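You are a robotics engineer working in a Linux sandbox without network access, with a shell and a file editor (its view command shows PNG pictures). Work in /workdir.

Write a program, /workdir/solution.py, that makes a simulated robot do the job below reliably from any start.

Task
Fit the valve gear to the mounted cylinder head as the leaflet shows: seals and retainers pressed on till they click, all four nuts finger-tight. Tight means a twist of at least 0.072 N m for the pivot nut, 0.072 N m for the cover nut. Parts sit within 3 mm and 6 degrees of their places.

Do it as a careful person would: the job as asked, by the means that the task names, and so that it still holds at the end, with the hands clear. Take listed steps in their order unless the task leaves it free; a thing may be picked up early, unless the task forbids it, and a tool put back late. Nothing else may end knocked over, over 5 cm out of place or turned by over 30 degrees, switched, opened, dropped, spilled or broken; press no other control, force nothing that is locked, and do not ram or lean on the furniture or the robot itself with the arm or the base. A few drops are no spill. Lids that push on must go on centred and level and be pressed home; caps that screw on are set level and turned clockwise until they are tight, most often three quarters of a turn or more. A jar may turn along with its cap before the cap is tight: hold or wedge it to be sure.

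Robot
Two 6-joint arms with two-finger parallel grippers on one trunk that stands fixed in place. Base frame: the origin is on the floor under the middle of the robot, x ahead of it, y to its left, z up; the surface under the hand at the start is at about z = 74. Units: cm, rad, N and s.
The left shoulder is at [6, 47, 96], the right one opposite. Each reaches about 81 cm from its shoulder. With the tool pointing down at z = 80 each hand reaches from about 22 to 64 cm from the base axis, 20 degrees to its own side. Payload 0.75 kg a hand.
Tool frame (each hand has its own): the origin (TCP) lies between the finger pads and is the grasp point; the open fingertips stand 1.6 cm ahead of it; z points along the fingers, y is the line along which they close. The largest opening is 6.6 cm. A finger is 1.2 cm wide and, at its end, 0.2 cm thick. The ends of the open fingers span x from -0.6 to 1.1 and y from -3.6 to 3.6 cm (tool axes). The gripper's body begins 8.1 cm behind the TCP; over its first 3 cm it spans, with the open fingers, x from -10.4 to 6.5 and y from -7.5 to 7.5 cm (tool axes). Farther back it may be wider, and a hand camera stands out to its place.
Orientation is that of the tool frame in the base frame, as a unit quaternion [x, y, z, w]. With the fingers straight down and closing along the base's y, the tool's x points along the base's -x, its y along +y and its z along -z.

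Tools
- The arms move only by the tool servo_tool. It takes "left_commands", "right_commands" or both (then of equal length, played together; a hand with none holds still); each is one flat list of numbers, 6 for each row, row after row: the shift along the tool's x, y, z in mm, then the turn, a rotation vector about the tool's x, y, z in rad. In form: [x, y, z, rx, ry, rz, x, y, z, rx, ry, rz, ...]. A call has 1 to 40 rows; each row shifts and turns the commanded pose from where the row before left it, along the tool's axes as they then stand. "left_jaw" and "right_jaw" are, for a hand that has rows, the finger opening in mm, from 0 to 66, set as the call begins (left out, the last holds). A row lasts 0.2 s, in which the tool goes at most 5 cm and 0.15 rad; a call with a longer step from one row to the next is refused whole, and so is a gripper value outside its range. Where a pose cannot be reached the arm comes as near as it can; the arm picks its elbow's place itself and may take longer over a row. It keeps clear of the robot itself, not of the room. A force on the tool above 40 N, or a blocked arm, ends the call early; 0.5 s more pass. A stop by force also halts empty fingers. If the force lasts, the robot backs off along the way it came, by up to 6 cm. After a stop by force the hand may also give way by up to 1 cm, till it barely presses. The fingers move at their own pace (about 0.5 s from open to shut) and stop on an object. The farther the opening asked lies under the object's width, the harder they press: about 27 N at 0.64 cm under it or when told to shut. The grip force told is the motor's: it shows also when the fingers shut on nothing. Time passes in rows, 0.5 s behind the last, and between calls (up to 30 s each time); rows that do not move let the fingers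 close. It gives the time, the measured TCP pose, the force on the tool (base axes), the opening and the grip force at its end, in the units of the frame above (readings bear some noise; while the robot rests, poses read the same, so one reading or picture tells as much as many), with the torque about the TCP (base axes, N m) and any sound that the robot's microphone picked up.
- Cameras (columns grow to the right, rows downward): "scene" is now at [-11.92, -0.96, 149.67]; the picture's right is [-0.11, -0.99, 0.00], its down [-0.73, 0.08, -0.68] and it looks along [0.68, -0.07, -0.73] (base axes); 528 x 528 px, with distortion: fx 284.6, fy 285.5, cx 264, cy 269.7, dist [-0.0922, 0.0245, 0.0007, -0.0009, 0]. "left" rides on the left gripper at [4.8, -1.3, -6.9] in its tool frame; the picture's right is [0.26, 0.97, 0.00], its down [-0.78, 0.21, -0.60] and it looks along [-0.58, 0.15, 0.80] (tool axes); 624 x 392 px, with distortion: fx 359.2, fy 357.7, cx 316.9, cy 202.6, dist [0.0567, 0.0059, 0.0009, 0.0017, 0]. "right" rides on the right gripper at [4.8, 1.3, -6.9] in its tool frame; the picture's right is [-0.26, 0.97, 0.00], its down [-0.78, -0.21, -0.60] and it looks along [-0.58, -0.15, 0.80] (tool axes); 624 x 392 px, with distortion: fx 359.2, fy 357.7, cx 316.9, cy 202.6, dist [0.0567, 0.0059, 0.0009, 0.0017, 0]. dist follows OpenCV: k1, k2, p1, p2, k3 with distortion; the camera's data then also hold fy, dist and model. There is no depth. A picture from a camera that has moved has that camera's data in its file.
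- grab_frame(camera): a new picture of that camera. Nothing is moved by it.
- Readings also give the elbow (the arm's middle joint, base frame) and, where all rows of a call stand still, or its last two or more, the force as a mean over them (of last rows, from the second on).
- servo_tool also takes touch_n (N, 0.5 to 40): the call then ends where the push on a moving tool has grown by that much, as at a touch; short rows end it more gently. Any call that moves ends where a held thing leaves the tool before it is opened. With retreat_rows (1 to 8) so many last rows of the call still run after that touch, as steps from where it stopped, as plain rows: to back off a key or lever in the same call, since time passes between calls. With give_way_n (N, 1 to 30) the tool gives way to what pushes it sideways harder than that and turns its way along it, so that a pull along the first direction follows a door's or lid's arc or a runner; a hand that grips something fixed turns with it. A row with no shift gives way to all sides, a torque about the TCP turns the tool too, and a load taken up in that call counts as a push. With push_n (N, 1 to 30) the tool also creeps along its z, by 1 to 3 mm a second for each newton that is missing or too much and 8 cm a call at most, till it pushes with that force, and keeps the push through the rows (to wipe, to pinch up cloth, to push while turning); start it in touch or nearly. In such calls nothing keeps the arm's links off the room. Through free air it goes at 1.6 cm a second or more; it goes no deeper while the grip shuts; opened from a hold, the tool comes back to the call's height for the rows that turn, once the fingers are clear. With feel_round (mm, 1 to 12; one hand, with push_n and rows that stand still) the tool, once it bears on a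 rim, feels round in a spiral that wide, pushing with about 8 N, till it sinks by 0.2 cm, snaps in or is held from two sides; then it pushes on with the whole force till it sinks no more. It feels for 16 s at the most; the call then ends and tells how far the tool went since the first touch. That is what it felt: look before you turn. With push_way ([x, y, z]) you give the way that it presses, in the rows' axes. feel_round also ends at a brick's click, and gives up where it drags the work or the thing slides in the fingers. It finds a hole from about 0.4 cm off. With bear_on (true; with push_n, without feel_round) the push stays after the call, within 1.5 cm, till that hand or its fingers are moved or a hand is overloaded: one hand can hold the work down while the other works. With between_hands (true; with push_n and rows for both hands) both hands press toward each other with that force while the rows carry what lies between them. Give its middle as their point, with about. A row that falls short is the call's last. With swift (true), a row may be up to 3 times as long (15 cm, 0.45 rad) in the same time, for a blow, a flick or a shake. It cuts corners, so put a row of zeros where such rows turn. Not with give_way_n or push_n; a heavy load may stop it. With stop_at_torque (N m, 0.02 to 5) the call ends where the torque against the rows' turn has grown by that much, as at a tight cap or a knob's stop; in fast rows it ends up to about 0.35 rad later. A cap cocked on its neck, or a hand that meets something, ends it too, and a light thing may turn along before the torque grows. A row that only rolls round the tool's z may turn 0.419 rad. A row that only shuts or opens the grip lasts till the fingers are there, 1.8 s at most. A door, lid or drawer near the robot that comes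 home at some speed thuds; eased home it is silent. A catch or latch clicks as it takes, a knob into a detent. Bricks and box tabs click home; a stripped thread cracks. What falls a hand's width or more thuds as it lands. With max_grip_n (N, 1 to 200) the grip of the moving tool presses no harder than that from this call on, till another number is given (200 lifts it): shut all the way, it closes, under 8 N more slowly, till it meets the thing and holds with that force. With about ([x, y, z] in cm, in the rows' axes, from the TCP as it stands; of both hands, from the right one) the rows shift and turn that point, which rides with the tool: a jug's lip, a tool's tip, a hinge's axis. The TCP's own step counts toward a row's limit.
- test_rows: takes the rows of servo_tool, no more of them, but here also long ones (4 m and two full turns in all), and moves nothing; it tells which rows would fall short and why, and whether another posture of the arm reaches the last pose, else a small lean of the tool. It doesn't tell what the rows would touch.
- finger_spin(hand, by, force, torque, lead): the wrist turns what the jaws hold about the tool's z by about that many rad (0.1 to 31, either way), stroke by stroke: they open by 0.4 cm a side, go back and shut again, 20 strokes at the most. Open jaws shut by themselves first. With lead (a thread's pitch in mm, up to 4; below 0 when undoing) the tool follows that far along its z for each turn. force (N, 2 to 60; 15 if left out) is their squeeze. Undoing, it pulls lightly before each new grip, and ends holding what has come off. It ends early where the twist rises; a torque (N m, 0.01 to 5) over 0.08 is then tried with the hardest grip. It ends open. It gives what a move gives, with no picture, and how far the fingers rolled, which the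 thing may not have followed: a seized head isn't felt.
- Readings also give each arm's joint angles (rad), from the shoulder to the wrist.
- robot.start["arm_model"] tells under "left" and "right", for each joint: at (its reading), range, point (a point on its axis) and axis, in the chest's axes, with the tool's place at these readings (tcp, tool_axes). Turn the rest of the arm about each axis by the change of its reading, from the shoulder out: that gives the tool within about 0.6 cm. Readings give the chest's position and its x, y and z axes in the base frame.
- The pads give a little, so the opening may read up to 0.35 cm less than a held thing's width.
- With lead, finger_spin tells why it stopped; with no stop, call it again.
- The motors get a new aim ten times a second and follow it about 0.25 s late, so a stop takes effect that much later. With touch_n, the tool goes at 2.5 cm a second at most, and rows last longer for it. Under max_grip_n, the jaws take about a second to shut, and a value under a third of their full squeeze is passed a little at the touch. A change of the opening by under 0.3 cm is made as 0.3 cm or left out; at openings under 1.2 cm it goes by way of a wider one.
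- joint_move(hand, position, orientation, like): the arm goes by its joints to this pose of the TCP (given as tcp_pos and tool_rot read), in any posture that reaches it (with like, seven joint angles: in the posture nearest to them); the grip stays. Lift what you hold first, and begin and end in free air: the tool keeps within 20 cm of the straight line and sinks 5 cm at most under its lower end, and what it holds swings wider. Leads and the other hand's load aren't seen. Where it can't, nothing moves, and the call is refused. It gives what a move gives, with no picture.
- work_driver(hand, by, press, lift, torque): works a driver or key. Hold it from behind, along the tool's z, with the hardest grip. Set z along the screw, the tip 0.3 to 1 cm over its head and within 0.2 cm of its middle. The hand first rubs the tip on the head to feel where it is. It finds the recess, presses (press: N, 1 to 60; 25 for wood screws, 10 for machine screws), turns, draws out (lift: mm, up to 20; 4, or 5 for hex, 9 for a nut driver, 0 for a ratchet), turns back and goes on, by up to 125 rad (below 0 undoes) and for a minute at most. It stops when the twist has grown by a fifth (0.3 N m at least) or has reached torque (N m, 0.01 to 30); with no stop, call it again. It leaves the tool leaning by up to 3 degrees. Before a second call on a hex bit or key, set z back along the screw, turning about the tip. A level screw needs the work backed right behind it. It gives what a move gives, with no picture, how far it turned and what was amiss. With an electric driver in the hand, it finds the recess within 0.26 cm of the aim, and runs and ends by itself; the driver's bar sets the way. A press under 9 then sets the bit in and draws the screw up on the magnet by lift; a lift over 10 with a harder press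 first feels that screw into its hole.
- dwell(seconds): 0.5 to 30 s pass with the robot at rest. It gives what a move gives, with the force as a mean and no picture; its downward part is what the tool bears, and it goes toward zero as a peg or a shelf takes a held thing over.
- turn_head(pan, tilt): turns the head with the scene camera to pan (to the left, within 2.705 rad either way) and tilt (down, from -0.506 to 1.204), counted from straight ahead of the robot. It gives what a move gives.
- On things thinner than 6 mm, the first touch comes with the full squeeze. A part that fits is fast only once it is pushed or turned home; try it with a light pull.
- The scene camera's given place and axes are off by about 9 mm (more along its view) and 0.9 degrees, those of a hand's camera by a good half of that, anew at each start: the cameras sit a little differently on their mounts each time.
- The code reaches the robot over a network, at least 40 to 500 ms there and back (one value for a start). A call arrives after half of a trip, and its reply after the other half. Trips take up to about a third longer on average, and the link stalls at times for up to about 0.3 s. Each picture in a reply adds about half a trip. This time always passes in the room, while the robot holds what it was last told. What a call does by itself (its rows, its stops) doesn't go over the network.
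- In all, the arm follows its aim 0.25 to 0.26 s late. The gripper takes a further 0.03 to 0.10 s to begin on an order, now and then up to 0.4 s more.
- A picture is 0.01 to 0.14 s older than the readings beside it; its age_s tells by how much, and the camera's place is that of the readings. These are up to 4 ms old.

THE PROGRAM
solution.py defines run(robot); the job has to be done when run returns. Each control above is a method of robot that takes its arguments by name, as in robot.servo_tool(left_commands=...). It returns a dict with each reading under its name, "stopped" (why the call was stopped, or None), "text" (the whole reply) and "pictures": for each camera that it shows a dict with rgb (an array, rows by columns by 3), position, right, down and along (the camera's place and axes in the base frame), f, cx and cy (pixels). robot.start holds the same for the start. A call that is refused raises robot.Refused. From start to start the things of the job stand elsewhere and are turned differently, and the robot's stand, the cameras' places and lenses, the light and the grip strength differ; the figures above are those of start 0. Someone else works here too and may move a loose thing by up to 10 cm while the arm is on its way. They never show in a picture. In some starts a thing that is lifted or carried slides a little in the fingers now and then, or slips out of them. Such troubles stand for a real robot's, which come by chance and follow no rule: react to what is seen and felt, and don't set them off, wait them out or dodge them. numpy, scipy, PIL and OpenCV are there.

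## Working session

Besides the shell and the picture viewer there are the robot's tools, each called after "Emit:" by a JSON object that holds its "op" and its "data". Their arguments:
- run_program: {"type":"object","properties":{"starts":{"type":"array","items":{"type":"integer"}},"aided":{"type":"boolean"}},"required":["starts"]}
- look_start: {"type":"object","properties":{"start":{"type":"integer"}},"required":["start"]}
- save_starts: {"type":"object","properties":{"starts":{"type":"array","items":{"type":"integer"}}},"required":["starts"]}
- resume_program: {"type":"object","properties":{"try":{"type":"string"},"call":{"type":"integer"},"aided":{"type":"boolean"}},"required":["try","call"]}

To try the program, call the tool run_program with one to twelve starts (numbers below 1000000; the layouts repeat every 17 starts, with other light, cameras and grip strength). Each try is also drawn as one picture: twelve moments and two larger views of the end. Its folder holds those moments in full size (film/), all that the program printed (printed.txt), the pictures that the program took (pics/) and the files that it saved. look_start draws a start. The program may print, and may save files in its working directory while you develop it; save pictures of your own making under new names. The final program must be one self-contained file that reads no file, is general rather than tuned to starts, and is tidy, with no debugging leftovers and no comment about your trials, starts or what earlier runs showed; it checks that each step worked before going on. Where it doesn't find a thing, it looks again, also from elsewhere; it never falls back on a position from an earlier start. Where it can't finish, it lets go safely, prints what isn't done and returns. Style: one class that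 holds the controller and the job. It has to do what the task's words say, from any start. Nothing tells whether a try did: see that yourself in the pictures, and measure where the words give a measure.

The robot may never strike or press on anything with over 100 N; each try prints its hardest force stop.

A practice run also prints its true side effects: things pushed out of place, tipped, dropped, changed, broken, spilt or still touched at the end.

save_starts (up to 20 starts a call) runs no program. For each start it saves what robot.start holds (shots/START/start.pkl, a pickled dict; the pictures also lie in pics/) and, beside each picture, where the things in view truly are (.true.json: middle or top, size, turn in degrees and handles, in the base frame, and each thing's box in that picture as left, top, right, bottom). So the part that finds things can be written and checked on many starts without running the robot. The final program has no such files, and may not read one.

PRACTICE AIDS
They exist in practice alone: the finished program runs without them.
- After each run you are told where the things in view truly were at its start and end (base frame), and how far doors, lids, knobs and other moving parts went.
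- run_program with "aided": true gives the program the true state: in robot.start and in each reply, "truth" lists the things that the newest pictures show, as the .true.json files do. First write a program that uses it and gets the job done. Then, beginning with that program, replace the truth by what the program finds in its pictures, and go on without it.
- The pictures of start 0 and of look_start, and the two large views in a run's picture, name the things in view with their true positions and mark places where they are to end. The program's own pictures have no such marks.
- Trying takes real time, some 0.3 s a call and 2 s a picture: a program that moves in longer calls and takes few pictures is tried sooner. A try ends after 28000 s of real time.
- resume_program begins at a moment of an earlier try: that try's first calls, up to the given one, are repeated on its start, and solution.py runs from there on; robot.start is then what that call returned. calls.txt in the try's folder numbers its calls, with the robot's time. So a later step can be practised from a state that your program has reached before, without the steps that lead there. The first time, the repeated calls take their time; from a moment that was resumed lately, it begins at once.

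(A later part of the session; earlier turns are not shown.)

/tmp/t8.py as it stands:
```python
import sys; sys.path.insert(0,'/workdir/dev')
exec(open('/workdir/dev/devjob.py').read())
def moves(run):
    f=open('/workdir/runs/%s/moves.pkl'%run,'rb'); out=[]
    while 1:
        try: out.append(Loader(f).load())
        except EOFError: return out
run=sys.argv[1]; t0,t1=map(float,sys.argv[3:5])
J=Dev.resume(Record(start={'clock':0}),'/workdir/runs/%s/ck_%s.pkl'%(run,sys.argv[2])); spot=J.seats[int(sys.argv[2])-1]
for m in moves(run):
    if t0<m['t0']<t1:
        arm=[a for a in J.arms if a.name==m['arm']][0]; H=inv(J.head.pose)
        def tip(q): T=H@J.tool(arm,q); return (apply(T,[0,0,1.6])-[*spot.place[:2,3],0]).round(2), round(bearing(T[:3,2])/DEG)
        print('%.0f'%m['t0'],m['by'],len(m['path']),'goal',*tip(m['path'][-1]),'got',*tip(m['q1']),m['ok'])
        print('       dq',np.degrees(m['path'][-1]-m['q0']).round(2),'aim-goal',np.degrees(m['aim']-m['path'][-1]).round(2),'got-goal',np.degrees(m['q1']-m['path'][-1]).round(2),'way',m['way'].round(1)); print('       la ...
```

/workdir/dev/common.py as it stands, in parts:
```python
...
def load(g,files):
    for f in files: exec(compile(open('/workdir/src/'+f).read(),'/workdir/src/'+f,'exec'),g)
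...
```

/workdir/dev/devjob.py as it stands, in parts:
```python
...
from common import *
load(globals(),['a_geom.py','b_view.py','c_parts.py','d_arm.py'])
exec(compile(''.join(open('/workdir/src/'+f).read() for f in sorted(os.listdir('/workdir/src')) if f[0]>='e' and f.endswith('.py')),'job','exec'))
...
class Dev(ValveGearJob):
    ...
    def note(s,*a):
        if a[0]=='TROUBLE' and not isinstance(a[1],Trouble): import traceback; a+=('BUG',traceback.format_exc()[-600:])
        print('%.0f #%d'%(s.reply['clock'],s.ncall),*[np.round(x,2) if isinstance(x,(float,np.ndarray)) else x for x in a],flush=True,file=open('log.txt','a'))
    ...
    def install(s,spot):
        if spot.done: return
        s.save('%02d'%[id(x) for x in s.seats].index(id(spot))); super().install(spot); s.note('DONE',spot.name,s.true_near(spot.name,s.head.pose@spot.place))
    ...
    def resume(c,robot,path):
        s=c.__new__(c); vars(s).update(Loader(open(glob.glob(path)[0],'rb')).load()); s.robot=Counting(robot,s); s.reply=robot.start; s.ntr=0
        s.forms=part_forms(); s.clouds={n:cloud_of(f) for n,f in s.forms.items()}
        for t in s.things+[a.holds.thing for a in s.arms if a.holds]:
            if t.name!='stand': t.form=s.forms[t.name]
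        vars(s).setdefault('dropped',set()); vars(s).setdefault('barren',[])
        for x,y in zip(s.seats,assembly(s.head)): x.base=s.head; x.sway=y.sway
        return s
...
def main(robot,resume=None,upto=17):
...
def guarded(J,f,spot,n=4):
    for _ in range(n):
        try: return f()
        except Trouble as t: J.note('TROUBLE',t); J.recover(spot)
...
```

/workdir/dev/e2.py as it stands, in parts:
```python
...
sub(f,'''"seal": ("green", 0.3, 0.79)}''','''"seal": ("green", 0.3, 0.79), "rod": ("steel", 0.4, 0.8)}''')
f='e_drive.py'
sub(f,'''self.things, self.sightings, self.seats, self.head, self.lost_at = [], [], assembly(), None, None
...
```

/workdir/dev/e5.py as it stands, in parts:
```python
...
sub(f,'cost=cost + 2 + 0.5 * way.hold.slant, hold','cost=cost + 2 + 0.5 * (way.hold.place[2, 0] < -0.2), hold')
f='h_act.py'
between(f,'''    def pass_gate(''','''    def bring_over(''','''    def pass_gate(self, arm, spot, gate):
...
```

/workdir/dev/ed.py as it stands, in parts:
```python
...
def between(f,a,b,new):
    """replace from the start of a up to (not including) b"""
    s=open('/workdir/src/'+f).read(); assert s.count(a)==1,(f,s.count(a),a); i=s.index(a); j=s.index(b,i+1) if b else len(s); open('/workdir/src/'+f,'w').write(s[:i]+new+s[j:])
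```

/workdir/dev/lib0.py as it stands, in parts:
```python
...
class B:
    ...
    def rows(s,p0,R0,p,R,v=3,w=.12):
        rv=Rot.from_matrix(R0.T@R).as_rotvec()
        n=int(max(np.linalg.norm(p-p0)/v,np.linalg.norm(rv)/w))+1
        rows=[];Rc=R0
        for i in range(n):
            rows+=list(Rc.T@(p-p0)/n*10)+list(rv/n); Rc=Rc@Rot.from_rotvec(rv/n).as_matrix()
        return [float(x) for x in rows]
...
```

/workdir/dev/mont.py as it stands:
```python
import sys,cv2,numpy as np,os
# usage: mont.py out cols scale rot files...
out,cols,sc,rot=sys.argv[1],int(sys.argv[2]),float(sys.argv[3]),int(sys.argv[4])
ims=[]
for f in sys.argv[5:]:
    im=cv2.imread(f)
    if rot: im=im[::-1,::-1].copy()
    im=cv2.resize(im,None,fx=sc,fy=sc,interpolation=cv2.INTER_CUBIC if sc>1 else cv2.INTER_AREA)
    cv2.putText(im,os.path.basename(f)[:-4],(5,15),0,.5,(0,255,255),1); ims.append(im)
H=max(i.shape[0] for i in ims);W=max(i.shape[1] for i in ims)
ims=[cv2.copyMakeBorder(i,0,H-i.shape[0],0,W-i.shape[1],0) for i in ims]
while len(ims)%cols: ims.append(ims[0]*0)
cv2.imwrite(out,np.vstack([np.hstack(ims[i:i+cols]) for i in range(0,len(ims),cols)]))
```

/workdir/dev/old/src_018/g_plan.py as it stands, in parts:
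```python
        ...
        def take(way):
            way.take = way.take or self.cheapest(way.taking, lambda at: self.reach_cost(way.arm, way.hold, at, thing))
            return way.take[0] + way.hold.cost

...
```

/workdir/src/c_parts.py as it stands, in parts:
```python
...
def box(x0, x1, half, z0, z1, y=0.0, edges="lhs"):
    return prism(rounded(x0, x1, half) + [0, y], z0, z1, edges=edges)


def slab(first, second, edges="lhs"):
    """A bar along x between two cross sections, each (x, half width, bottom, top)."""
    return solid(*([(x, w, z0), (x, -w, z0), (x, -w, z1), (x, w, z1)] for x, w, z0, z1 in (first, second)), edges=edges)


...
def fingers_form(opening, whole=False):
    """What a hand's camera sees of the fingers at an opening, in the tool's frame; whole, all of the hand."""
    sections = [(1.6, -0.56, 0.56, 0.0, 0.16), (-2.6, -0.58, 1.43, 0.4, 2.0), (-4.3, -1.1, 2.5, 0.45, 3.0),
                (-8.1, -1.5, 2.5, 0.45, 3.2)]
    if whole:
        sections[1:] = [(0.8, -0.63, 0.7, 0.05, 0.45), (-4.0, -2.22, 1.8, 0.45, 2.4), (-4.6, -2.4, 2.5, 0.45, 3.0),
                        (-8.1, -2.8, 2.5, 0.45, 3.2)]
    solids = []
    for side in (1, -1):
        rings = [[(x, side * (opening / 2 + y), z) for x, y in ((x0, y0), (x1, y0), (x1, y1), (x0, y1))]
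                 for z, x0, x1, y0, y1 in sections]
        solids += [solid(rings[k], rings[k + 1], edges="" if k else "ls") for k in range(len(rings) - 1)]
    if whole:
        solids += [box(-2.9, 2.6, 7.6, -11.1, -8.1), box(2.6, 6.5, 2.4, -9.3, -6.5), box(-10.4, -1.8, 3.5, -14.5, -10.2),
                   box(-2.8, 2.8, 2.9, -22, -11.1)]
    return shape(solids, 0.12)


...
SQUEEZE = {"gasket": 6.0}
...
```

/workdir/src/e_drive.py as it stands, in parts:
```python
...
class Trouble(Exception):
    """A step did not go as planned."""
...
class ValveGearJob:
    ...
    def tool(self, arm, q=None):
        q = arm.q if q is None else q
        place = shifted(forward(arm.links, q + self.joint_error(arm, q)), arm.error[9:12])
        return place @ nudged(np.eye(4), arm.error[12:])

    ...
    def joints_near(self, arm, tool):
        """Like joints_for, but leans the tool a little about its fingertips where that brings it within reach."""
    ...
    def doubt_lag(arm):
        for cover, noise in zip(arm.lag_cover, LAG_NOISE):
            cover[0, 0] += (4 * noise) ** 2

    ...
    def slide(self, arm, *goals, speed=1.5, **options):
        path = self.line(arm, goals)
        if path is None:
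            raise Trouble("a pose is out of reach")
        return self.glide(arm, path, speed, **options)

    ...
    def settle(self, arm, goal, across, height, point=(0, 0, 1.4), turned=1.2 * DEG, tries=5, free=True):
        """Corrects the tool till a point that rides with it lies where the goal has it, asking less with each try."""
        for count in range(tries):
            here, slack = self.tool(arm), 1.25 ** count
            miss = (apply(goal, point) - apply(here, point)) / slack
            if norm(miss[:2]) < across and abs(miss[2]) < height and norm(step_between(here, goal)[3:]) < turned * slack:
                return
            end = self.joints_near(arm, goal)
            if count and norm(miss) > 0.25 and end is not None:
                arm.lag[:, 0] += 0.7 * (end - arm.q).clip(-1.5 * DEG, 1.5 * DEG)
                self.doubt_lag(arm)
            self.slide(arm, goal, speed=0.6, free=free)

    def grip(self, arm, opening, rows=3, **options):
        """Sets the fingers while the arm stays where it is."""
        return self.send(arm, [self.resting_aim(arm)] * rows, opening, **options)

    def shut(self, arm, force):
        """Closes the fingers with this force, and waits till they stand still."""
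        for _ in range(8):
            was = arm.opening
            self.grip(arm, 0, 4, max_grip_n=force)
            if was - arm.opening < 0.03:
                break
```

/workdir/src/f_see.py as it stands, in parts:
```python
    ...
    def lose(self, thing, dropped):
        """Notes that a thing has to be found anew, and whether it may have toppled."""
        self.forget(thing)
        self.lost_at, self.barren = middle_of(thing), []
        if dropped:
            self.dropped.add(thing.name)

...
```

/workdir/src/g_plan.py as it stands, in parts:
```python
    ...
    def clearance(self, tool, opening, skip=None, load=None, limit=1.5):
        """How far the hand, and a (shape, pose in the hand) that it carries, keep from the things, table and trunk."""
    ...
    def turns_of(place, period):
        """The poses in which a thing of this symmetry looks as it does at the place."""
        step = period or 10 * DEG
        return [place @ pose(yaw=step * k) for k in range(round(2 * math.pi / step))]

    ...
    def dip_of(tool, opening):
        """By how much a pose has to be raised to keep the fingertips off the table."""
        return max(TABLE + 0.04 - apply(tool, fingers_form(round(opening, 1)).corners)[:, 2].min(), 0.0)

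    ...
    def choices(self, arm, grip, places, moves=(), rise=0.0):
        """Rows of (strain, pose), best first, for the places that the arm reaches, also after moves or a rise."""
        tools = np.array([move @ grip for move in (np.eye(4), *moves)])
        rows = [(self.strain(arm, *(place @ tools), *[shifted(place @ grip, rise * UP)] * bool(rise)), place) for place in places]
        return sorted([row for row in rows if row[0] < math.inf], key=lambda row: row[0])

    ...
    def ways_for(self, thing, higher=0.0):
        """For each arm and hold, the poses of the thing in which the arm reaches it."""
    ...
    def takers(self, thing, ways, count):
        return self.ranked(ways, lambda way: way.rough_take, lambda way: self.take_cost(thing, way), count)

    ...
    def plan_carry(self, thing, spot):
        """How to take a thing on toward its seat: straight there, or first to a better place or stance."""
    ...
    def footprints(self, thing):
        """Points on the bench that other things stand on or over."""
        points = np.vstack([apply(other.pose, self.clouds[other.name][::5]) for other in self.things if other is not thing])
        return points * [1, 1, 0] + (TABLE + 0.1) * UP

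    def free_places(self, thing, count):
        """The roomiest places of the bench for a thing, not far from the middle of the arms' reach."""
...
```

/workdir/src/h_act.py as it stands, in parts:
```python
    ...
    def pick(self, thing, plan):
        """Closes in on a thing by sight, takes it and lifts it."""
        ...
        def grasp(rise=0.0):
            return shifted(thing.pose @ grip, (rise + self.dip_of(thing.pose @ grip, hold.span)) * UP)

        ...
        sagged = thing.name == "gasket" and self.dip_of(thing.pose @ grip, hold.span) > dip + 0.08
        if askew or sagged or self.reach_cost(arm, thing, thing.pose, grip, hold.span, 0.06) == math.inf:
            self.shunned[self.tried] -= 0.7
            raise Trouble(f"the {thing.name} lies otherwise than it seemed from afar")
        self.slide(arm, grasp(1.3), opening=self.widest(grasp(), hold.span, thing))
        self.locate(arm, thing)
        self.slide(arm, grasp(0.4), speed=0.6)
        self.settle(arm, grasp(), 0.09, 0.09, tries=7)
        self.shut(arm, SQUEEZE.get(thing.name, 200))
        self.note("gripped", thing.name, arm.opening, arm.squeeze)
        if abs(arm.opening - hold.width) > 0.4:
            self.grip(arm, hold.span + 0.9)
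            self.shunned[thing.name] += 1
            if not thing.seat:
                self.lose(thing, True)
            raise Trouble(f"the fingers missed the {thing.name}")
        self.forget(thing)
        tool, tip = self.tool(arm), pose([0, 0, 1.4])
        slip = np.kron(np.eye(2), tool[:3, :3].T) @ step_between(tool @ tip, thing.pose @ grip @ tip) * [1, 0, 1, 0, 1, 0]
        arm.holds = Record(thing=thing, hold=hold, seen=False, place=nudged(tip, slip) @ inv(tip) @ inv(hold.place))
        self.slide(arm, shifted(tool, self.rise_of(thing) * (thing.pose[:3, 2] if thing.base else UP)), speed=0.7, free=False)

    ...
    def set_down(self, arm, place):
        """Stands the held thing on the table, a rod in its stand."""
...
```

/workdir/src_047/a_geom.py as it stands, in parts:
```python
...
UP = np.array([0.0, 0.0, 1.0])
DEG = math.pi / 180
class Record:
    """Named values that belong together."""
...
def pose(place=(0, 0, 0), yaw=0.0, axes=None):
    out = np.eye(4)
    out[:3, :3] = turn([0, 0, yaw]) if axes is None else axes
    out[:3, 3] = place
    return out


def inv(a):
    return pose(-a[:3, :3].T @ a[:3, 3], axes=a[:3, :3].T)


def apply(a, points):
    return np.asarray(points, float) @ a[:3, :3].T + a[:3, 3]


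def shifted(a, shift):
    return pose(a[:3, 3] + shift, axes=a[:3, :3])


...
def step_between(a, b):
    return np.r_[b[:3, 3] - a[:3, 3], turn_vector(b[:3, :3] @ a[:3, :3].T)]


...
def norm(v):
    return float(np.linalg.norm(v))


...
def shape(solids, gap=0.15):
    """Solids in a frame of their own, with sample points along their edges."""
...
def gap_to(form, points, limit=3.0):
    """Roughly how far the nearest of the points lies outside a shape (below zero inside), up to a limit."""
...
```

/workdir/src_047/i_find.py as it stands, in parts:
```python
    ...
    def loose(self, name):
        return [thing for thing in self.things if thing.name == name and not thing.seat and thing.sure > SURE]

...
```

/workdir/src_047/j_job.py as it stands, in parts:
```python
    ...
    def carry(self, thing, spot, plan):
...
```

View /tmp/m.jpg

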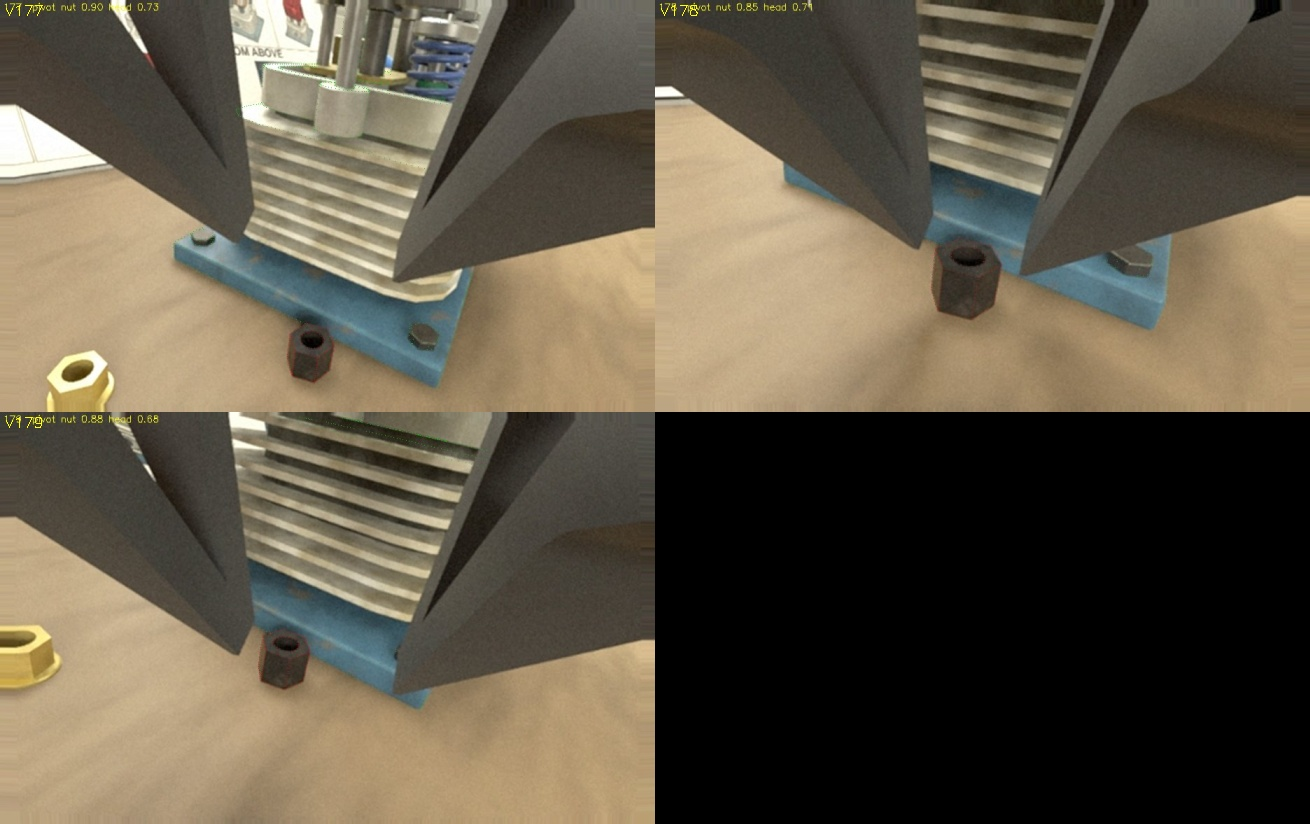

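```bash
cd /workdir; cat > /tmp/w8.py <<'E'
exec(open('/tmp/t8.py').read().split('run=sys.argv')[0])
J=Dev.resume(Record(start={'clock':0}),'/workdir/runs/047_start88/ck_t06.pkl')
for m in moves('047_start88'):
    if 1621<m['t0']<1629:
        arm=J.arms[0]; T=J.tool(arm,m['q1']); P=apply(inv(T)@J.head.pose,J.clouds['head'])
        hand=fingers_form(3.2,True)
        out=[]
        for k,b in enumerate(hand.solids):
            f=shape([b]); out.append((round(float(gap_to(f,P,3.0)),2),k))
        print(apply(inv(T)@J.head.pose,[0,5.7,16]).round(2),apply(inv(T)@J.head.pose,[0,5.7,15]).round(2),sorted(out)[:4], 'rest',J.clearance(T,3.2,J.loose('pivot nut')[0]))
E
python3 /tmp/w8.py; cat dev/body.py | head -40; ls runs/047_start88/film
```

```text
[-10.71   0.78  -9.41] [-10.21   0.77  -8.54] [(0.64, 10), (0.71, 4), (1.11, 0), (1.38, 5)] rest 0.6414509416836722
[-10.69   0.73  -9.41] [-10.18   0.71  -8.55] [(0.62, 4), (0.64, 10), (1.03, 0), (1.32, 5)] rest 0.4699132118017366
[-10.68   0.68  -9.42] [-10.17   0.66  -8.56] [(0.62, 10), (0.66, 4), (1.03, 0), (1.33, 5)] rest 0.37660864787165704
[-10.67   0.68  -9.41] [-10.16   0.67  -8.55] [(0.61, 4), (0.64, 10), (1.01, 0), (1.33, 5)] rest 0.48688717051213604
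[-10.67   0.66  -9.43] [-10.15   0.64  -8.57] [(0.62, 4), (0.62, 10), (1.01, 0), (1.29, 5)] rest 0.40105421167599875
exec(open('/workdir/dev/devjob.py').read())
import re
o=pickle.load(open(sorted(glob.glob('runs/018*'))[0]+'/out.pkl','rb'))
F=fingers_form(6.6,True); C=cloud_of(F,.6)
rows=[]
for name,q,T,n,t in o:
    P=apply(T,C); bad='body' in t; last=bad and re.search(r'row (\d+)',t) and int(re.search(r'row (\d+)',t).group(1))
    m=re.search(r'short by ([0-9.]+)',t); i=P[:,0].argmin()
    rows.append((bad,float(m.group(1)) if m else 0,P[i,0],abs(P[i,1]),P[i,2],np.hypot(P[:,0],P[:,1]).min(),q[4],q[5],q[2],q[1],np.hypot(T[0,3],T[1,3]),T[2,3]))
A=np.array(rows,float); b=A[:,0]>0
im=np.full((560,1500,3),255,np.uint8)
for r in A:
    c=(0,0,255) if r[0] else (0,160,0)
    cv2.circle(im,(int(r[3]*9)+20,int(540-r[2]*14)),2+int(r[1]>1),c,-1)
    cv2.circle(im,(int((r[4]-70)*9)+520,int(540-r[2]*14)),2+int(r[1]>1),c,-1)
    cv2.circle(im,(int((r[7]+3.2)*70)+1020,int(540-r[6]*220)),2+int(r[1]>1),c,-1)
for x in range(0,36,5): cv2.putText(im,str(x),(0,540-x*14),0,.4,0)
for y in range(0,51,10): cv2.putText(im,str(y),(20+y*9,555),0,.4,0); cv2.putText(im,str(70+y),(520+y*9,555),0,.4,0)
cv2.imwrite('dev/a.png',im)
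PP=[apply(T,C) for _,_,T,_,_ in o]
res=[]
for X in np.arange(14,19.1,.5):
    for Z in np.arange(84,100,1.):
        p=np.array([((P[:,0]<X)&(P[:,2]<Z)).any() for P in PP]); res.append(((b&~p).sum(),(p&~b).sum(),X,Z))
res.sort(key=lambda r:3*r[0]+r[1]); print(res[:10])
X,Z=res[0][2:]
for P,r in zip(PP,A):
    if r[0] and not ((P[:,0]<X)&(P[:,2]<Z)).any(): print(r.round(1))
00_0s.png
01_56s.png
02_132s.png
03_286s.png
04_442s.png
05_679s.png
06_937s.png
07_1161s.png
08_1455s.png
09_1987s.png
10_2448s.png
11_2982s.png
```

```bash
cd /workdir; cat > /tmp/w9.py <<'E'
exec(open('/tmp/t8.py').read().split('run=sys.argv')[0])
import re
out=[]
for run in ('048_start87','048_start89','048_start96'):
    log=open('/workdir/runs/%s/log.txt'%run).read()
    for k,m in enumerate(re.finditer(r'WATCH.*\n.*?v(\d+) head',log)):
        n=int(m.group(1)); a=pickle.load(open('/workdir/runs/%s/v%03d.pkl'%(run,n),'rb')); b=pickle.load(open('/workdir/runs/%s/v%03d.pkl'%(run,n+1),'rb'))
        out.append('/workdir/runs/%s/v%03d.jpg'%(run,n))
print(' '.join(out))
E
python3 dev/mont.py /tmp/m.jpg 3 0.55 0 $(python3 /tmp/w9.py)
```

```text
(no output)
```

View /tmp/m.jpg

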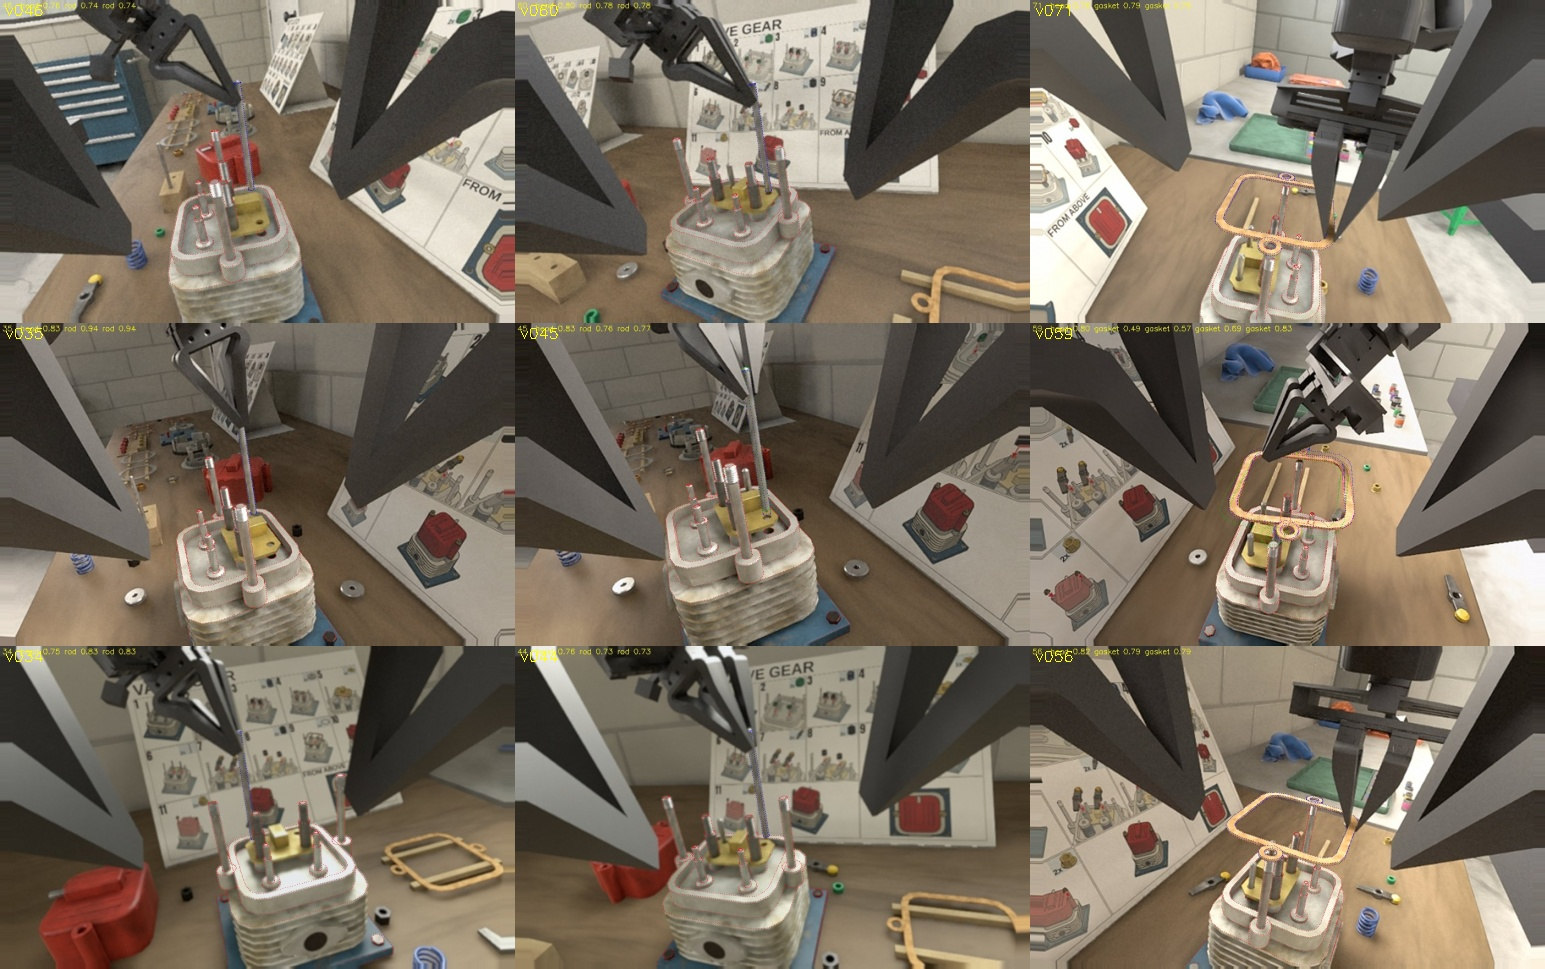

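```bash
cd /workdir; python3 - <<'E'
import sys; sys.path.insert(0,'dev'); from ed import *
sub('c_parts.py','''box(2.6, 6.5, 2.4, -9.3, -6.5), box(-10.4, -1.8, 3.5, -14.5, -10.2),
                   box(-2.8, 2.8, 2.9, -22, -11.1)]''','''box(2.6, 6.5, 2.4, -9.3, -6.5), box(-2.8, 2.8, 2.9, -22, -11.1),
                   slab((-10.5, 3.5, -14.5, -9.4), (-1.8, 3.5, -14.5, -10.2))]''')
between('e_drive.py','        for count in range(tries):\n            here, slack','    def grip(self','''        lag, misses = arm.lag.copy(), []
        for count in range(tries + 1):
            here, slack = self.tool(arm), 1.25 ** count
            miss = apply(goal, point) - apply(here, point)
            misses.append(norm(miss))
            if count >= 3 and misses[-1] > max(0.8 * misses[0], 0.35):
                arm.lag = lag
                if free and misses[-1] > 0.55:
                    raise Trouble("something holds the hand back")
                return
            if count == tries or max(norm(miss[:2]) / across, abs(miss[2]) / height,
                                     norm(step_between(here, goal)[3:]) / turned) < slack:
                return
            end = self.joints_near(arm, goal)
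            if count and misses[-1] > 0.25 * slack and end is not None:
                arm.lag[:, 0] += 0.7 * (end - arm.q).clip(-1.5 * DEG, 1.5 * DEG)
                self.doubt_lag(arm)
            self.slide(arm, goal, speed=0.6, free=free)

''')
E
python3 /tmp/w8.py; cat src/a_geom.py | sed -n 60,193p
```

```text
[-10.71   0.78  -9.41] [-10.21   0.77  -8.54] [(-0.1, 11), (0.71, 4), (1.11, 0), (1.38, 5)] rest -0.09574320961801597
[-10.69   0.73  -9.41] [-10.18   0.71  -8.55] [(-0.1, 11), (0.62, 4), (1.03, 0), (1.32, 5)] rest -0.09843578332693959
[-10.68   0.68  -9.42] [-10.17   0.66  -8.56] [(-0.11, 11), (0.66, 4), (1.03, 0), (1.33, 5)] rest -0.11165507855685952
[-10.67   0.68  -9.41] [-10.16   0.67  -8.55] [(-0.1, 11), (0.61, 4), (1.01, 0), (1.33, 5)] rest -0.09719024160735934
[-10.67   0.66  -9.43] [-10.15   0.64  -8.57] [(-0.12, 11), (0.62, 4), (1.01, 0), (1.29, 5)] rest -0.11709911093531922

def blend(a, b, share):
    return nudged(a, step_between(a, b) * share)


def yaw_of(a):
    return math.atan2(a[1, 0] - a[0, 1], a[0, 0] + a[1, 1])


def lean_of(a):
    return math.acos(min(1.0, max(-1.0, a[2, 2])))


def wrap(angle, period=2 * math.pi):
    return (angle + period / 2) % period - period / 2


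def unit(v):
    return v / np.maximum(np.linalg.norm(v, axis=-1, keepdims=True), 1e-12)


def norm(v):
    return float(np.linalg.norm(v))


def level(yaw):
    return np.array([math.cos(yaw), math.sin(yaw), 0.0])


def bearing(v):
    return math.atan2(v[1], v[0])


# ------------------------------------------------------------------------------ shapes

def solid(low, high, holes=(), edges="lhs"):
    """The convex hull of two rings of corners, less its holes; low, high and side edges may be looked for."""
    low, high = np.array(low, float), np.array(high, float)
    corners = np.vstack([low, high])
    centre, after_low, after_high = corners.mean(0), np.roll(low, -1, 0), np.roll(high, -1, 0)
    normals = np.vstack([np.cross(after_high - low, high - after_low),
                         np.cross(low, after_low).sum(0), np.cross(high, after_high).sum(0)])
    spots = np.vstack([(low + after_high) / 2, low[0], high[0]])
    normals = unit(normals) * np.sign(np.sum(normals * (spots - centre), 1))[:, None]
    return Record(low=low, high=high, holes=list(holes), edges=edges, centre=centre, normals=normals,
                  radius=np.linalg.norm(corners - centre, axis=1).max(), offsets=np.sum(normals * spots, 1))


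def edge_samples(body, gap, edges=None):
    """Rows of (point, step along the edge, the normals of the two faces that meet there)."""
    k, n, low, high, rows = len(body.low), body.normals, body.low, body.high, []
    for i in range(k):
        j = (i + 1) % k
        for key, a, b, other in (("l", low[i], low[j], n[k]), ("h", high[i], high[j], n[k + 1]),
                                 ("s", low[i], high[i], n[i - 1])):
            if key in (edges or body.edges):
                count = int(norm(b - a) / gap + 0.613) or 1
                rows += [np.r_[a + (b - a) * (m + 0.5) / count, (b - a) / count, n[i], other] for m in range(count)]
    return rows + [row for hole in body.holes for row in edge_samples(hole, gap)]


def span(body, eye, rays, grow):
    """Where the rays enter and leave a solid's hull, as shares of their length."""
    room, rate = body.offsets + grow - body.normals @ eye, rays @ body.normals.T
    rate[np.abs(rate) < 1e-9] = 1e-9
    at = room / rate
    return np.where(rate < 0, at, -np.inf).max(1), np.where(rate > 0, at, np.inf).min(1)


def prism(outline, z0, z1, holes=(), edges="lhs", top=None):
    def ring(points, z):
        return np.c_[np.array(points, float), np.full(len(points), z)]
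    cuts = [prism(hole, z0, z1, edges="lh") if isinstance(hole, np.ndarray) else hole for hole in holes]
    return solid(ring(outline, z0), ring(outline if top is None else top, z1), cuts, edges)


def circle(radius, x=0.0, y=0.0, sides=20):
    angles = np.arange(sides) * 2 * math.pi / sides
    return np.c_[x + radius * np.cos(angles), y + radius * np.sin(angles)]


def post(radius, z0, z1, x=0.0, y=0.0, top=None, bore=0.0, edges="lhs"):
    holes = [circle(bore, x, y)] if bore else []
    return prism(circle(radius, x, y), z0, z1, holes, edges, None if top is None else circle(top, x, y))


def rounded(x0, x1, half, radius=0.0, steps=1):
    """The outline of a rectangle from x0 to x1 with its corners cut in so many steps."""
    points = []
    for quarter, (x, y) in enumerate(((x1 - radius, half - radius), (x0 + radius, half - radius),
                                      (x0 + radius, radius - half), (x1 - radius, radius - half))):
        angles = (quarter + np.linspace(0, 1, steps + 1 if radius else 1)) * math.pi / 2
        points += [(x + radius * math.cos(a), y + radius * math.sin(a)) for a in angles]
    return np.array(points)


def shape(solids, gap=0.15):
    """Solids in a frame of their own, with sample points along their edges."""
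    rows = np.array([row for body in solids for row in edge_samples(body, gap)]).reshape(-1, 12)
    corners = np.vstack([np.vstack([body.low, body.high]) for body in solids])
    centre = (corners.min(0) + corners.max(0)) / 2
    return Record(solids=solids, points=rows[:, :3], steps=rows[:, 3:6], first=rows[:, 6:9], second=rows[:, 9:],
                  crease=np.sum(rows[:, 6:9] * rows[:, 9:], 1) < 0.75, corners=corners, centre=centre,
                  radius=np.linalg.norm(corners - centre, axis=1).max())


def hides(form, eye, points, grow=-0.012):
    """Which of the points a shape hides from the eye."""
    rays = points - eye
    hidden, ways = np.zeros(len(points), bool), unit(rays)
    for body in form.solids:
        to = body.centre - eye
        near = np.flatnonzero(~hidden & (to @ to - (ways @ to) ** 2 < (body.radius + abs(grow)) ** 2))
        if len(near):
            enter, leave = span(body, eye, rays[near], grow)
            enter, leave = np.maximum(enter, 0), np.minimum(leave, 1)
            hit = enter < leave
            for hole in body.holes:
                first, last = span(hole, eye, rays[near], np.r_[np.full(len(hole.low), -grow), [abs(grow)] * 2])
                hit &= (first > enter + 1e-6) | (last < leave - 1e-6)
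            hidden[near] = hit
    return hidden


def gap_to(form, points, limit=3.0):
    """Roughly how far the nearest of the points lies outside a shape (below zero inside), up to a limit."""
    for body in form.solids:
        near = points[np.sum((points - body.centre) ** 2, 1) < (body.radius + max(limit, 0)) ** 2]
        if len(near):
            out = (near @ body.normals.T - body.offsets).max(1)
            for hole in body.holes:
                out = np.maximum(out, -(near @ hole.normals[:-2].T - hole.offsets[:-2]).max(1))
            limit = min(limit, out.min())
    return limit
```

```bash
cd /workdir; for f in runs/0{3,4}*/log.txt; do awk -v f=$f '/gripped/{g=$1; gl=$4} /has left the fingers/{print f, $1, $5,$6, "since grip", $1-g, "| prev:", substr(prev2,1,60)} {if($0 !~ /!!/) prev2=$0}' $f; done | sed 's/runs.//; s/.log.txt//' | cut -c1-170
```

```text
032_start11 316 rocker has since grip 2 | prev: 314 #107 gripped rocker 1.57 33.1
032_start11 360 rocker has since grip 9 | prev: 352 #126   v46 rocker score 0.65 len 232 sur 1.8 mm [-0.2 -0
033_start11 292 rocker has since grip 2 | prev: 290 #98 gripped rocker 1.57 32.9
037_start51 <run_path>.Trouble: left the since grip -1515 | prev:   File "job", line 176, in send
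040_start44 1868 gasket has since grip 6 | prev: 1867 #1015   v127 head score 0.78 len 74 sur 1.1 mm [0.4 0.6
045_start72 684 rod has since grip 145 | prev: 672 #284     over 3.00 mm [1.8 0.9] z 3.25 deg [-0.1 -0.  -0
045_start73 1852 gasket has since grip 2 | prev: 1850 #705 gripped gasket 0.72 17.4
045_start75 2348 cover nut since grip 25 | prev: 2346 #965     turned mm [0.5 0.3] z 15.63 deg [  0.    0.  -
045_start81 2111 cover nut since grip 25 | prev: 2109 #957     turned mm [ 0.4 -0.2] z 15.75 deg [ -0.1  -0.1
045_start82 472 spring has since grip 4 | prev: 468 #184 gripped spring 2.21 26.2
047_start85 1134 pivot nut since grip 10 | prev: 1124 #520 gripped pivot nut 1.29 33.6
047_start85 1978 cover nut since grip 24 | prev: 1976 #919     turned mm [ 1.  -0.2] z 15.83 deg [  0.4   0.1
047_start91 1623 cover nut since grip 26 | prev: 1622 #779     pulled mm [-0.2  0.7] z 15.82 deg [ -0.3  -1.7
```

```bash
cd /workdir; python3 - <<'E'
import sys; sys.path.insert(0,'dev'); from ed import *
sub('h_act.py','''        self.shut(arm, SQUEEZE.get(thing.name, 200))
''','''        if thing.name == "gasket" and self.dip_of(thing.pose @ grip, hold.span) > 0.1:
            self.slide(arm, grasp(-0.2), push=-4 * UP)
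        self.shut(arm, SQUEEZE.get(thing.name, 200))
''')
sub('h_act.py','''            self.shunned[thing.name] += 1
''','''            self.shunned[thing.name] += 1
''')
E
cat >> dev/devjob.py <<'E'
def task_flat(J):
    spot=J.seats[13]
    def f():
        thing=J.loose('gasket')[0]; rows=[]
        for c,w in J.takers(thing,J.ways_for(thing),12):
            for place in J.free_places(thing,8):
                for strain,at in J.choices(w.arm,w.hold.place,J.turns_of(pose(place),30*DEG),rise=2.0)[:6]:
                    if gap_to(thing.form,apply(inv(at),J.footprints(thing)),1.0)>.5 and J.clearance(shifted(at@w.hold.place,.4*UP),2,thing)>.3: rows.append((c+strain,w,at))
        if not rows: return J.note('NO FLAT PLACE')
        c,w,at=min(rows,key=lambda r:r[0]); J.pick(thing,Record(arm=w.arm,hold=w.hold,start=w.take[1])); J.set_down(w.arm,at); J.note('LAID FLAT',at[:2,3]); J.lose(J.loose('gasket')[0],True)
    guarded(J,f,spot); J.install(spot)
E
cat > solution.py <<'E'
import os; os.environ['OMP_NUM_THREADS']=os.environ['OPENBLAS_NUM_THREADS']='1'
exec(open('/workdir/dev/devjob.py').read())
cv2.setNumThreads(1)
LIMIT=6
def TASK(J):
    if abs(J.head.pose[0,3]-50)<2 and abs(J.head.pose[1,3]-2)<2:
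        spot=J.seats[9]; guarded(J,J.look_ahead,spot)
        def f():
            thing=max(J.loose('rocker'),key=lambda t:t.pose[0,3]); plan=J.plan_carry(thing,spot)
            if plan: J.carry(thing,spot,plan)
            else: J.note('NO PLAN')
        guarded(J,f,spot)
    else: task_flat(J)
def run(robot): main(robot,'',0)
E
```

```text
(no output)
```

Emit:
{"op": "run_program", "data": {"starts": [93,110,102,104,111], "aided": true}}

```text
start 93: the program ran to its end; ended at 760 s after 230 calls; force stops 0; side effects: none; picture: runs/049_start93/film.png
truly, at the start (base frame, cm): valve spring middle [36.9, -6.8, 75.5], turned 85.0 degrees; push rod middle [40.5, 26.0, 79.8], turned -90.0 degrees; rocker arm middle [59.0, -1.1, 74.5], turned -19.0 degrees; valve spring middle [30.6, 8.4, 75.5], turned 4.0 degrees; push rod middle [40.5, 22.0, 79.8], turned -90.0 degrees; rocker arm middle [31.3, -12.9, 74.5], turned -125.0 degrees; guide plate middle [42.6, -22.6, 74.8], turned 68.0 degrees; cork gasket middle [53.7, -14.7, 74.6], turned -97.0 degrees; rocker cover middle [52.7, 30.1, 77.5], turned 173.0 degrees; stem seal middle [33.0, 18.5, 74.4], turned -19.0 degrees; stem seal middle [41.8, -9.8, 74.4], turned 124.0 degrees; spring retainer middle [49.9, 13.0, 74.4], turned -84.0 degrees; spring retainer middle [34.1, 3.4, 74.4], turned 57.0 degrees; pivot nut middle [38.7, 11.3, 74.6], turned -110.0 degrees; pivot nut middle [26.9, -23.1, 74.6], turned -158.0 degrees; cover nut middle [39.9, 0.6, 74.5], turned 15.0 degrees
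truly, at the end (base frame, cm): valve spring middle [36.9, -6.8, 75.5], turned 85.0 degrees; push rod middle [40.5, 26.0, 79.8], turned -90.0 degrees; rocker arm middle [63.7, -1.0, 74.5], turned -42.0 degrees; valve spring middle [30.6, 8.4, 75.5], turned 4.0 degrees; push rod middle [42.1, 10.4, 74.3], turned -32.0 degrees; rocker arm middle [50.5, 4.2, 86.6], turned -90.0 degrees; guide plate middle [42.6, -22.6, 74.8], turned 68.0 degrees; cork gasket middle [53.7, -14.7, 74.6], turned -97.0 degrees; rocker cover middle [52.7, 30.1, 77.5], turned 173.0 degrees; spring retainer middle [49.9, 13.0, 74.4], turned -84.0 degrees; spring retainer middle [34.1, 3.4, 74.4], turned 57.0 degrees; pivot nut middle [26.9, -23.1, 74.6], turned -158.0 degrees; cover nut middle [39.9, 0.6, 74.5], turned 15.0 degrees; cover nut middle [57.7, 12.1, 74.5], turned 98.0 degrees; orange banded socket middle [31.3, -50.5, 75.5], turned -90.0 degrees; green banded socket middle [31.3, -56.1, 75.5], turned -90.0 degrees

start 110: the program ran to its end; ended at 504 s after 128 calls; force stops 0; side effects: none; picture: runs/049_start110/film.png
truly, at the start (base frame, cm): valve spring middle [36.9, -6.8, 75.5], turned 85.0 degrees; push rod middle [40.5, 26.0, 79.8], turned -90.0 degrees; rocker arm middle [59.0, -1.1, 74.5], turned -19.0 degrees; valve spring middle [30.6, 8.4, 75.5], turned 4.0 degrees; push rod middle [40.5, 22.0, 79.8], turned -90.0 degrees; rocker arm middle [31.3, -12.9, 74.5], turned -125.0 degrees; guide plate middle [42.6, -22.6, 74.8], turned 68.0 degrees; cork gasket middle [53.7, -14.7, 74.6], turned -97.0 degrees; rocker cover middle [52.7, 30.1, 77.5], turned 173.0 degrees; stem seal middle [33.0, 18.5, 74.4], turned -19.0 degrees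; stem seal middle [41.8, -9.8, 74.4], turned 124.0 degrees; spring retainer middle [49.9, 13.0, 74.4], turned -84.0 degrees; spring retainer middle [34.1, 3.4, 74.4], turned 57.0 degrees; pivot nut middle [38.7, 11.3, 74.6], turned -110.0 degrees; pivot nut middle [26.9, -23.1, 74.6], turned -158.0 degrees; cover nut middle [39.9, 0.6, 74.5], turned 15.0 degrees
truly, at the end (base frame, cm): valve spring middle [36.9, -6.8, 75.5], turned 85.0 degrees; push rod middle [40.5, 26.0, 79.8], turned -90.0 degrees; rocker arm middle [59.0, -1.1, 74.5], turned -19.0 degrees; valve spring middle [30.6, 8.4, 75.5], turned 4.0 degrees; push rod middle [42.0, 9.8, 74.3], turned 115.0 degrees; rocker arm middle [31.3, -12.9, 74.5], turned -125.0 degrees; guide plate middle [42.6, -22.6, 74.8], turned 68.0 degrees; cork gasket middle [53.7, -14.7, 74.6], turned -97.0 degrees; rocker cover middle [52.7, 30.1, 77.5], turned 173.0 degrees; stem seal middle [41.8, -9.8, 74.4], turned 124.0 degrees; spring retainer middle [49.9, 13.0, 74.4], turned -84.0 degrees; spring retainer middle [34.1, 3.4, 74.4], turned 57.0 degrees; pivot nut middle [38.7, 11.3, 74.6], turned -110.0 degrees; pivot nut middle [26.9, -23.1, 74.6], turned -158.0 degrees; cover nut middle [39.9, 0.6, 74.5], turned 15.0 degrees; cover nut middle [57.7, 12.1, 74.5], turned 98.0 degrees

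start 102: the program ran to its end; ended at 397 s after 133 calls; force stops 0; side effects: none; picture: runs/049_start102/film.png
truly, at the start (base frame, cm): valve spring middle [29.8, 29.0, 75.5], turned 35.0 degrees; push rod middle [35.5, 21.0, 79.8], turned -90.0 degrees; rocker arm middle [25.1, -30.4, 74.5], turned 128.0 degrees; valve spring middle [39.3, -17.7, 75.5], turned -2.0 degrees; push rod middle [35.5, 17.0, 79.8], turned -90.0 degrees; rocker arm middle [32.1, -10.5, 74.5], turned -69.0 degrees; guide plate middle [32.9, -32.7, 74.8], turned 180.0 degrees; cork gasket middle [47.6, -27.0, 74.6], turned -92.0 degrees; rocker cover middle [45.6, 18.8, 77.5], turned 89.0 degrees; stem seal middle [36.9, 26.8, 74.4], turned 13.0 degrees; spring retainer middle [30.5, 2.7, 74.4], turned -173.0 degrees; spring retainer middle [24.7, -36.7, 74.4], turned -62.0 degrees; pivot nut middle [51.7, 8.1, 74.6], turned 44.0 degrees; pivot nut middle [30.3, 20.6, 74.6], turned -176.0 degrees; cover nut middle [55.9, -16.1, 74.5], turned -88.0 degrees; cover nut middle [40.4, 7.4, 74.5], turned 50.0 degrees
truly, at the end (base frame, cm): valve spring middle [29.8, 29.0, 75.5], turned 35.0 degrees; push rod middle [35.5, 21.0, 79.8], turned -90.0 degrees; rocker arm middle [25.1, -30.4, 74.5], turned 128.0 degrees; valve spring middle [39.3, -17.7, 75.5], turned -2.0 degrees; push rod middle [35.5, 17.0, 79.8], turned -90.0 degrees; rocker arm middle [32.1, -10.5, 74.5], turned -69.0 degrees; guide plate middle [32.9, -32.7, 74.8], turned 180.0 degrees; cork gasket middle [45.0, -3.0, 83.5], turned 90.0 degrees; rocker cover middle [45.6, 18.8, 77.5], turned 89.0 degrees; spring retainer middle [30.5, 2.7, 74.4], turned -173.0 degrees; spring retainer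 middle [24.7, -36.7, 74.4], turned -62.0 degrees; cover nut middle [55.9, -16.1, 74.5], turned -88.0 degrees; steel plate middle [32.5, 50.0, 74.9], turned -90.0 degrees; bronze bush middle [33.5, 40.0, 74.6], turned -90.0 degrees; orange banded socket middle [26.3, -55.5, 75.5], turned -90.0 degrees; pink banded socket middle [31.7, -58.3, 75.5], turned -90.0 degrees
the gasket lies otherwise than it seemed from afar; trying again

start 104: the program ran to its end; ended at 465 s after 110 calls; force stops 0; side effects: none; picture: runs/049_start104/film.png
truly, at the start (base frame, cm): valve spring middle [42.4, 9.1, 75.5], turned -89.0 degrees; push rod middle [45.5, 26.0, 79.8], turned -90.0 degrees; rocker arm middle [37.8, 4.5, 74.5], turned -4.0 degrees; valve spring middle [41.9, -7.3, 75.5], turned 105.0 degrees; push rod middle [45.5, 22.0, 79.8], turned -90.0 degrees; rocker arm middle [51.4, -30.7, 74.5], turned -79.0 degrees; guide plate middle [41.8, -31.5, 74.8], turned 102.0 degrees; cork gasket middle [57.5, -20.3, 74.8], turned -90.0 degrees; rocker cover middle [55.2, 30.9, 77.5], turned 113.0 degrees; stem seal middle [44.3, 14.4, 74.4], turned -127.0 degrees; stem seal middle [45.9, -23.6, 74.4], turned -63.0 degrees; spring retainer middle [45.8, -17.8, 74.4], turned 3.0 degrees; spring retainer middle [50.0, 16.3, 74.4], turned -53.0 degrees; pivot nut middle [34.1, 22.8, 74.6], turned -113.0 degrees; pivot nut middle [55.4, 14.8, 74.6], turned -173.0 degrees; cover nut middle [48.1, -5.7, 74.5], turned 26.0 degrees
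truly, at the end (base frame, cm): valve spring middle [42.4, 9.1, 75.5], turned -89.0 degrees; rocker arm middle [37.8, 4.5, 74.5], turned -4.0 degrees; valve spring middle [41.9, -7.3, 75.5], turned 105.0 degrees; rocker arm middle [51.4, -30.7, 74.5], turned -79.0 degrees; guide plate middle [41.8, -31.5, 74.8], turned 102.0 degrees; cork gasket middle [38.7, -15.4, 74.1], turned -90.0 degrees; rocker cover middle [55.2, 30.9, 77.5], turned 113.0 degrees; spring retainer middle [45.8, -17.8, 74.4], turned 3.0 degrees; orange banded socket middle [36.3, -50.5, 75.5], turned -90.0 degrees; green banded socket middle [36.3, -56.1, 75.5], turned -90.0 degrees; pink banded socket middle [41.7, -53.3, 75.5], turned -90.0 degrees; black banded socket middle [36.3, -61.7, 75.5], turned -90.0 degrees; yellow banded socket middle [41.7, -58.9, 75.5], turned -90.0 degrees; white banded socket middle [41.7, -64.5, 75.5], turned -90.0 degrees
the gasket lies otherwise than it seemed from afar; trying again
no hand can take the gasket; trying again
no hand can take the gasket; trying again
no hand can take the gasket; trying again
no hand can take the gasket; trying again
no hand can take the gasket; trying again

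start 111: the program ran to its end; ended at 330 s after 115 calls; force stops 0; side effects: none; picture: runs/049_start111/film.png
truly, at the start (base frame, cm): valve spring middle [58.4, 25.1, 75.5], turned -152.0 degrees; push rod middle [45.5, 21.0, 79.8], turned -90.0 degrees; rocker arm middle [47.4, -18.2, 74.5], turned -61.0 degrees; valve spring middle [46.5, -6.0, 75.5], turned 61.0 degrees; push rod middle [45.5, 17.0, 79.8], turned -90.0 degrees; rocker arm middle [35.4, -18.7, 74.5], turned -147.0 degrees; guide plate middle [47.1, -37.1, 74.8], turned 7.0 degrees; cork gasket middle [58.6, -20.8, 74.6], turned -95.0 degrees; rocker cover middle [62.2, 10.8, 77.5], turned 21.0 degrees; stem seal middle [62.2, 20.9, 74.4], turned 103.0 degrees; stem seal middle [42.0, 4.2, 74.4], turned -93.0 degrees; spring retainer middle [57.5, 31.7, 74.4], turned -67.0 degrees; spring retainer middle [49.8, -26.1, 74.4], turned 98.0 degrees; pivot nut middle [67.6, -17.3, 74.6], turned -28.0 degrees; pivot nut middle [46.4, -13.1, 74.6], turned -161.0 degrees; cover nut middle [39.0, 13.5, 74.5], turned 66.0 degrees
truly, at the end (base frame, cm): valve spring middle [58.4, 25.1, 75.5], turned -152.0 degrees; push rod middle [45.5, 21.0, 79.8], turned -90.0 degrees; rocker arm middle [47.4, -18.2, 74.5], turned -61.0 degrees; valve spring middle [46.5, -6.0, 75.5], turned 61.0 degrees; push rod middle [45.5, 17.0, 79.8], turned -90.0 degrees; rocker arm middle [35.4, -18.7, 74.5], turned -147.0 degrees; guide plate middle [47.1, -37.1, 74.8], turned 7.0 degrees; cork gasket middle [55.1, -2.9, 83.5], turned 90.0 degrees; rocker cover middle [62.2, 10.8, 77.5], turned 21.0 degrees; spring retainer middle [57.5, 31.7, 74.4], turned -67.0 degrees; spring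 retainer middle [49.8, -26.1, 74.4], turned 98.0 degrees; pivot nut middle [67.6, -17.3, 74.6], turned -28.0 degrees; pivot nut middle [46.4, -13.1, 74.6], turned -161.0 degrees; cover nut middle [39.0, 13.5, 74.5], turned 66.0 degrees; cover nut middle [49.7, 11.0, 74.5], turned 45.0 degrees; orange banded socket middle [36.3, -55.5, 75.5], turned -90.0 degrees
the gasket lies otherwise than it seemed from afar; trying again
```

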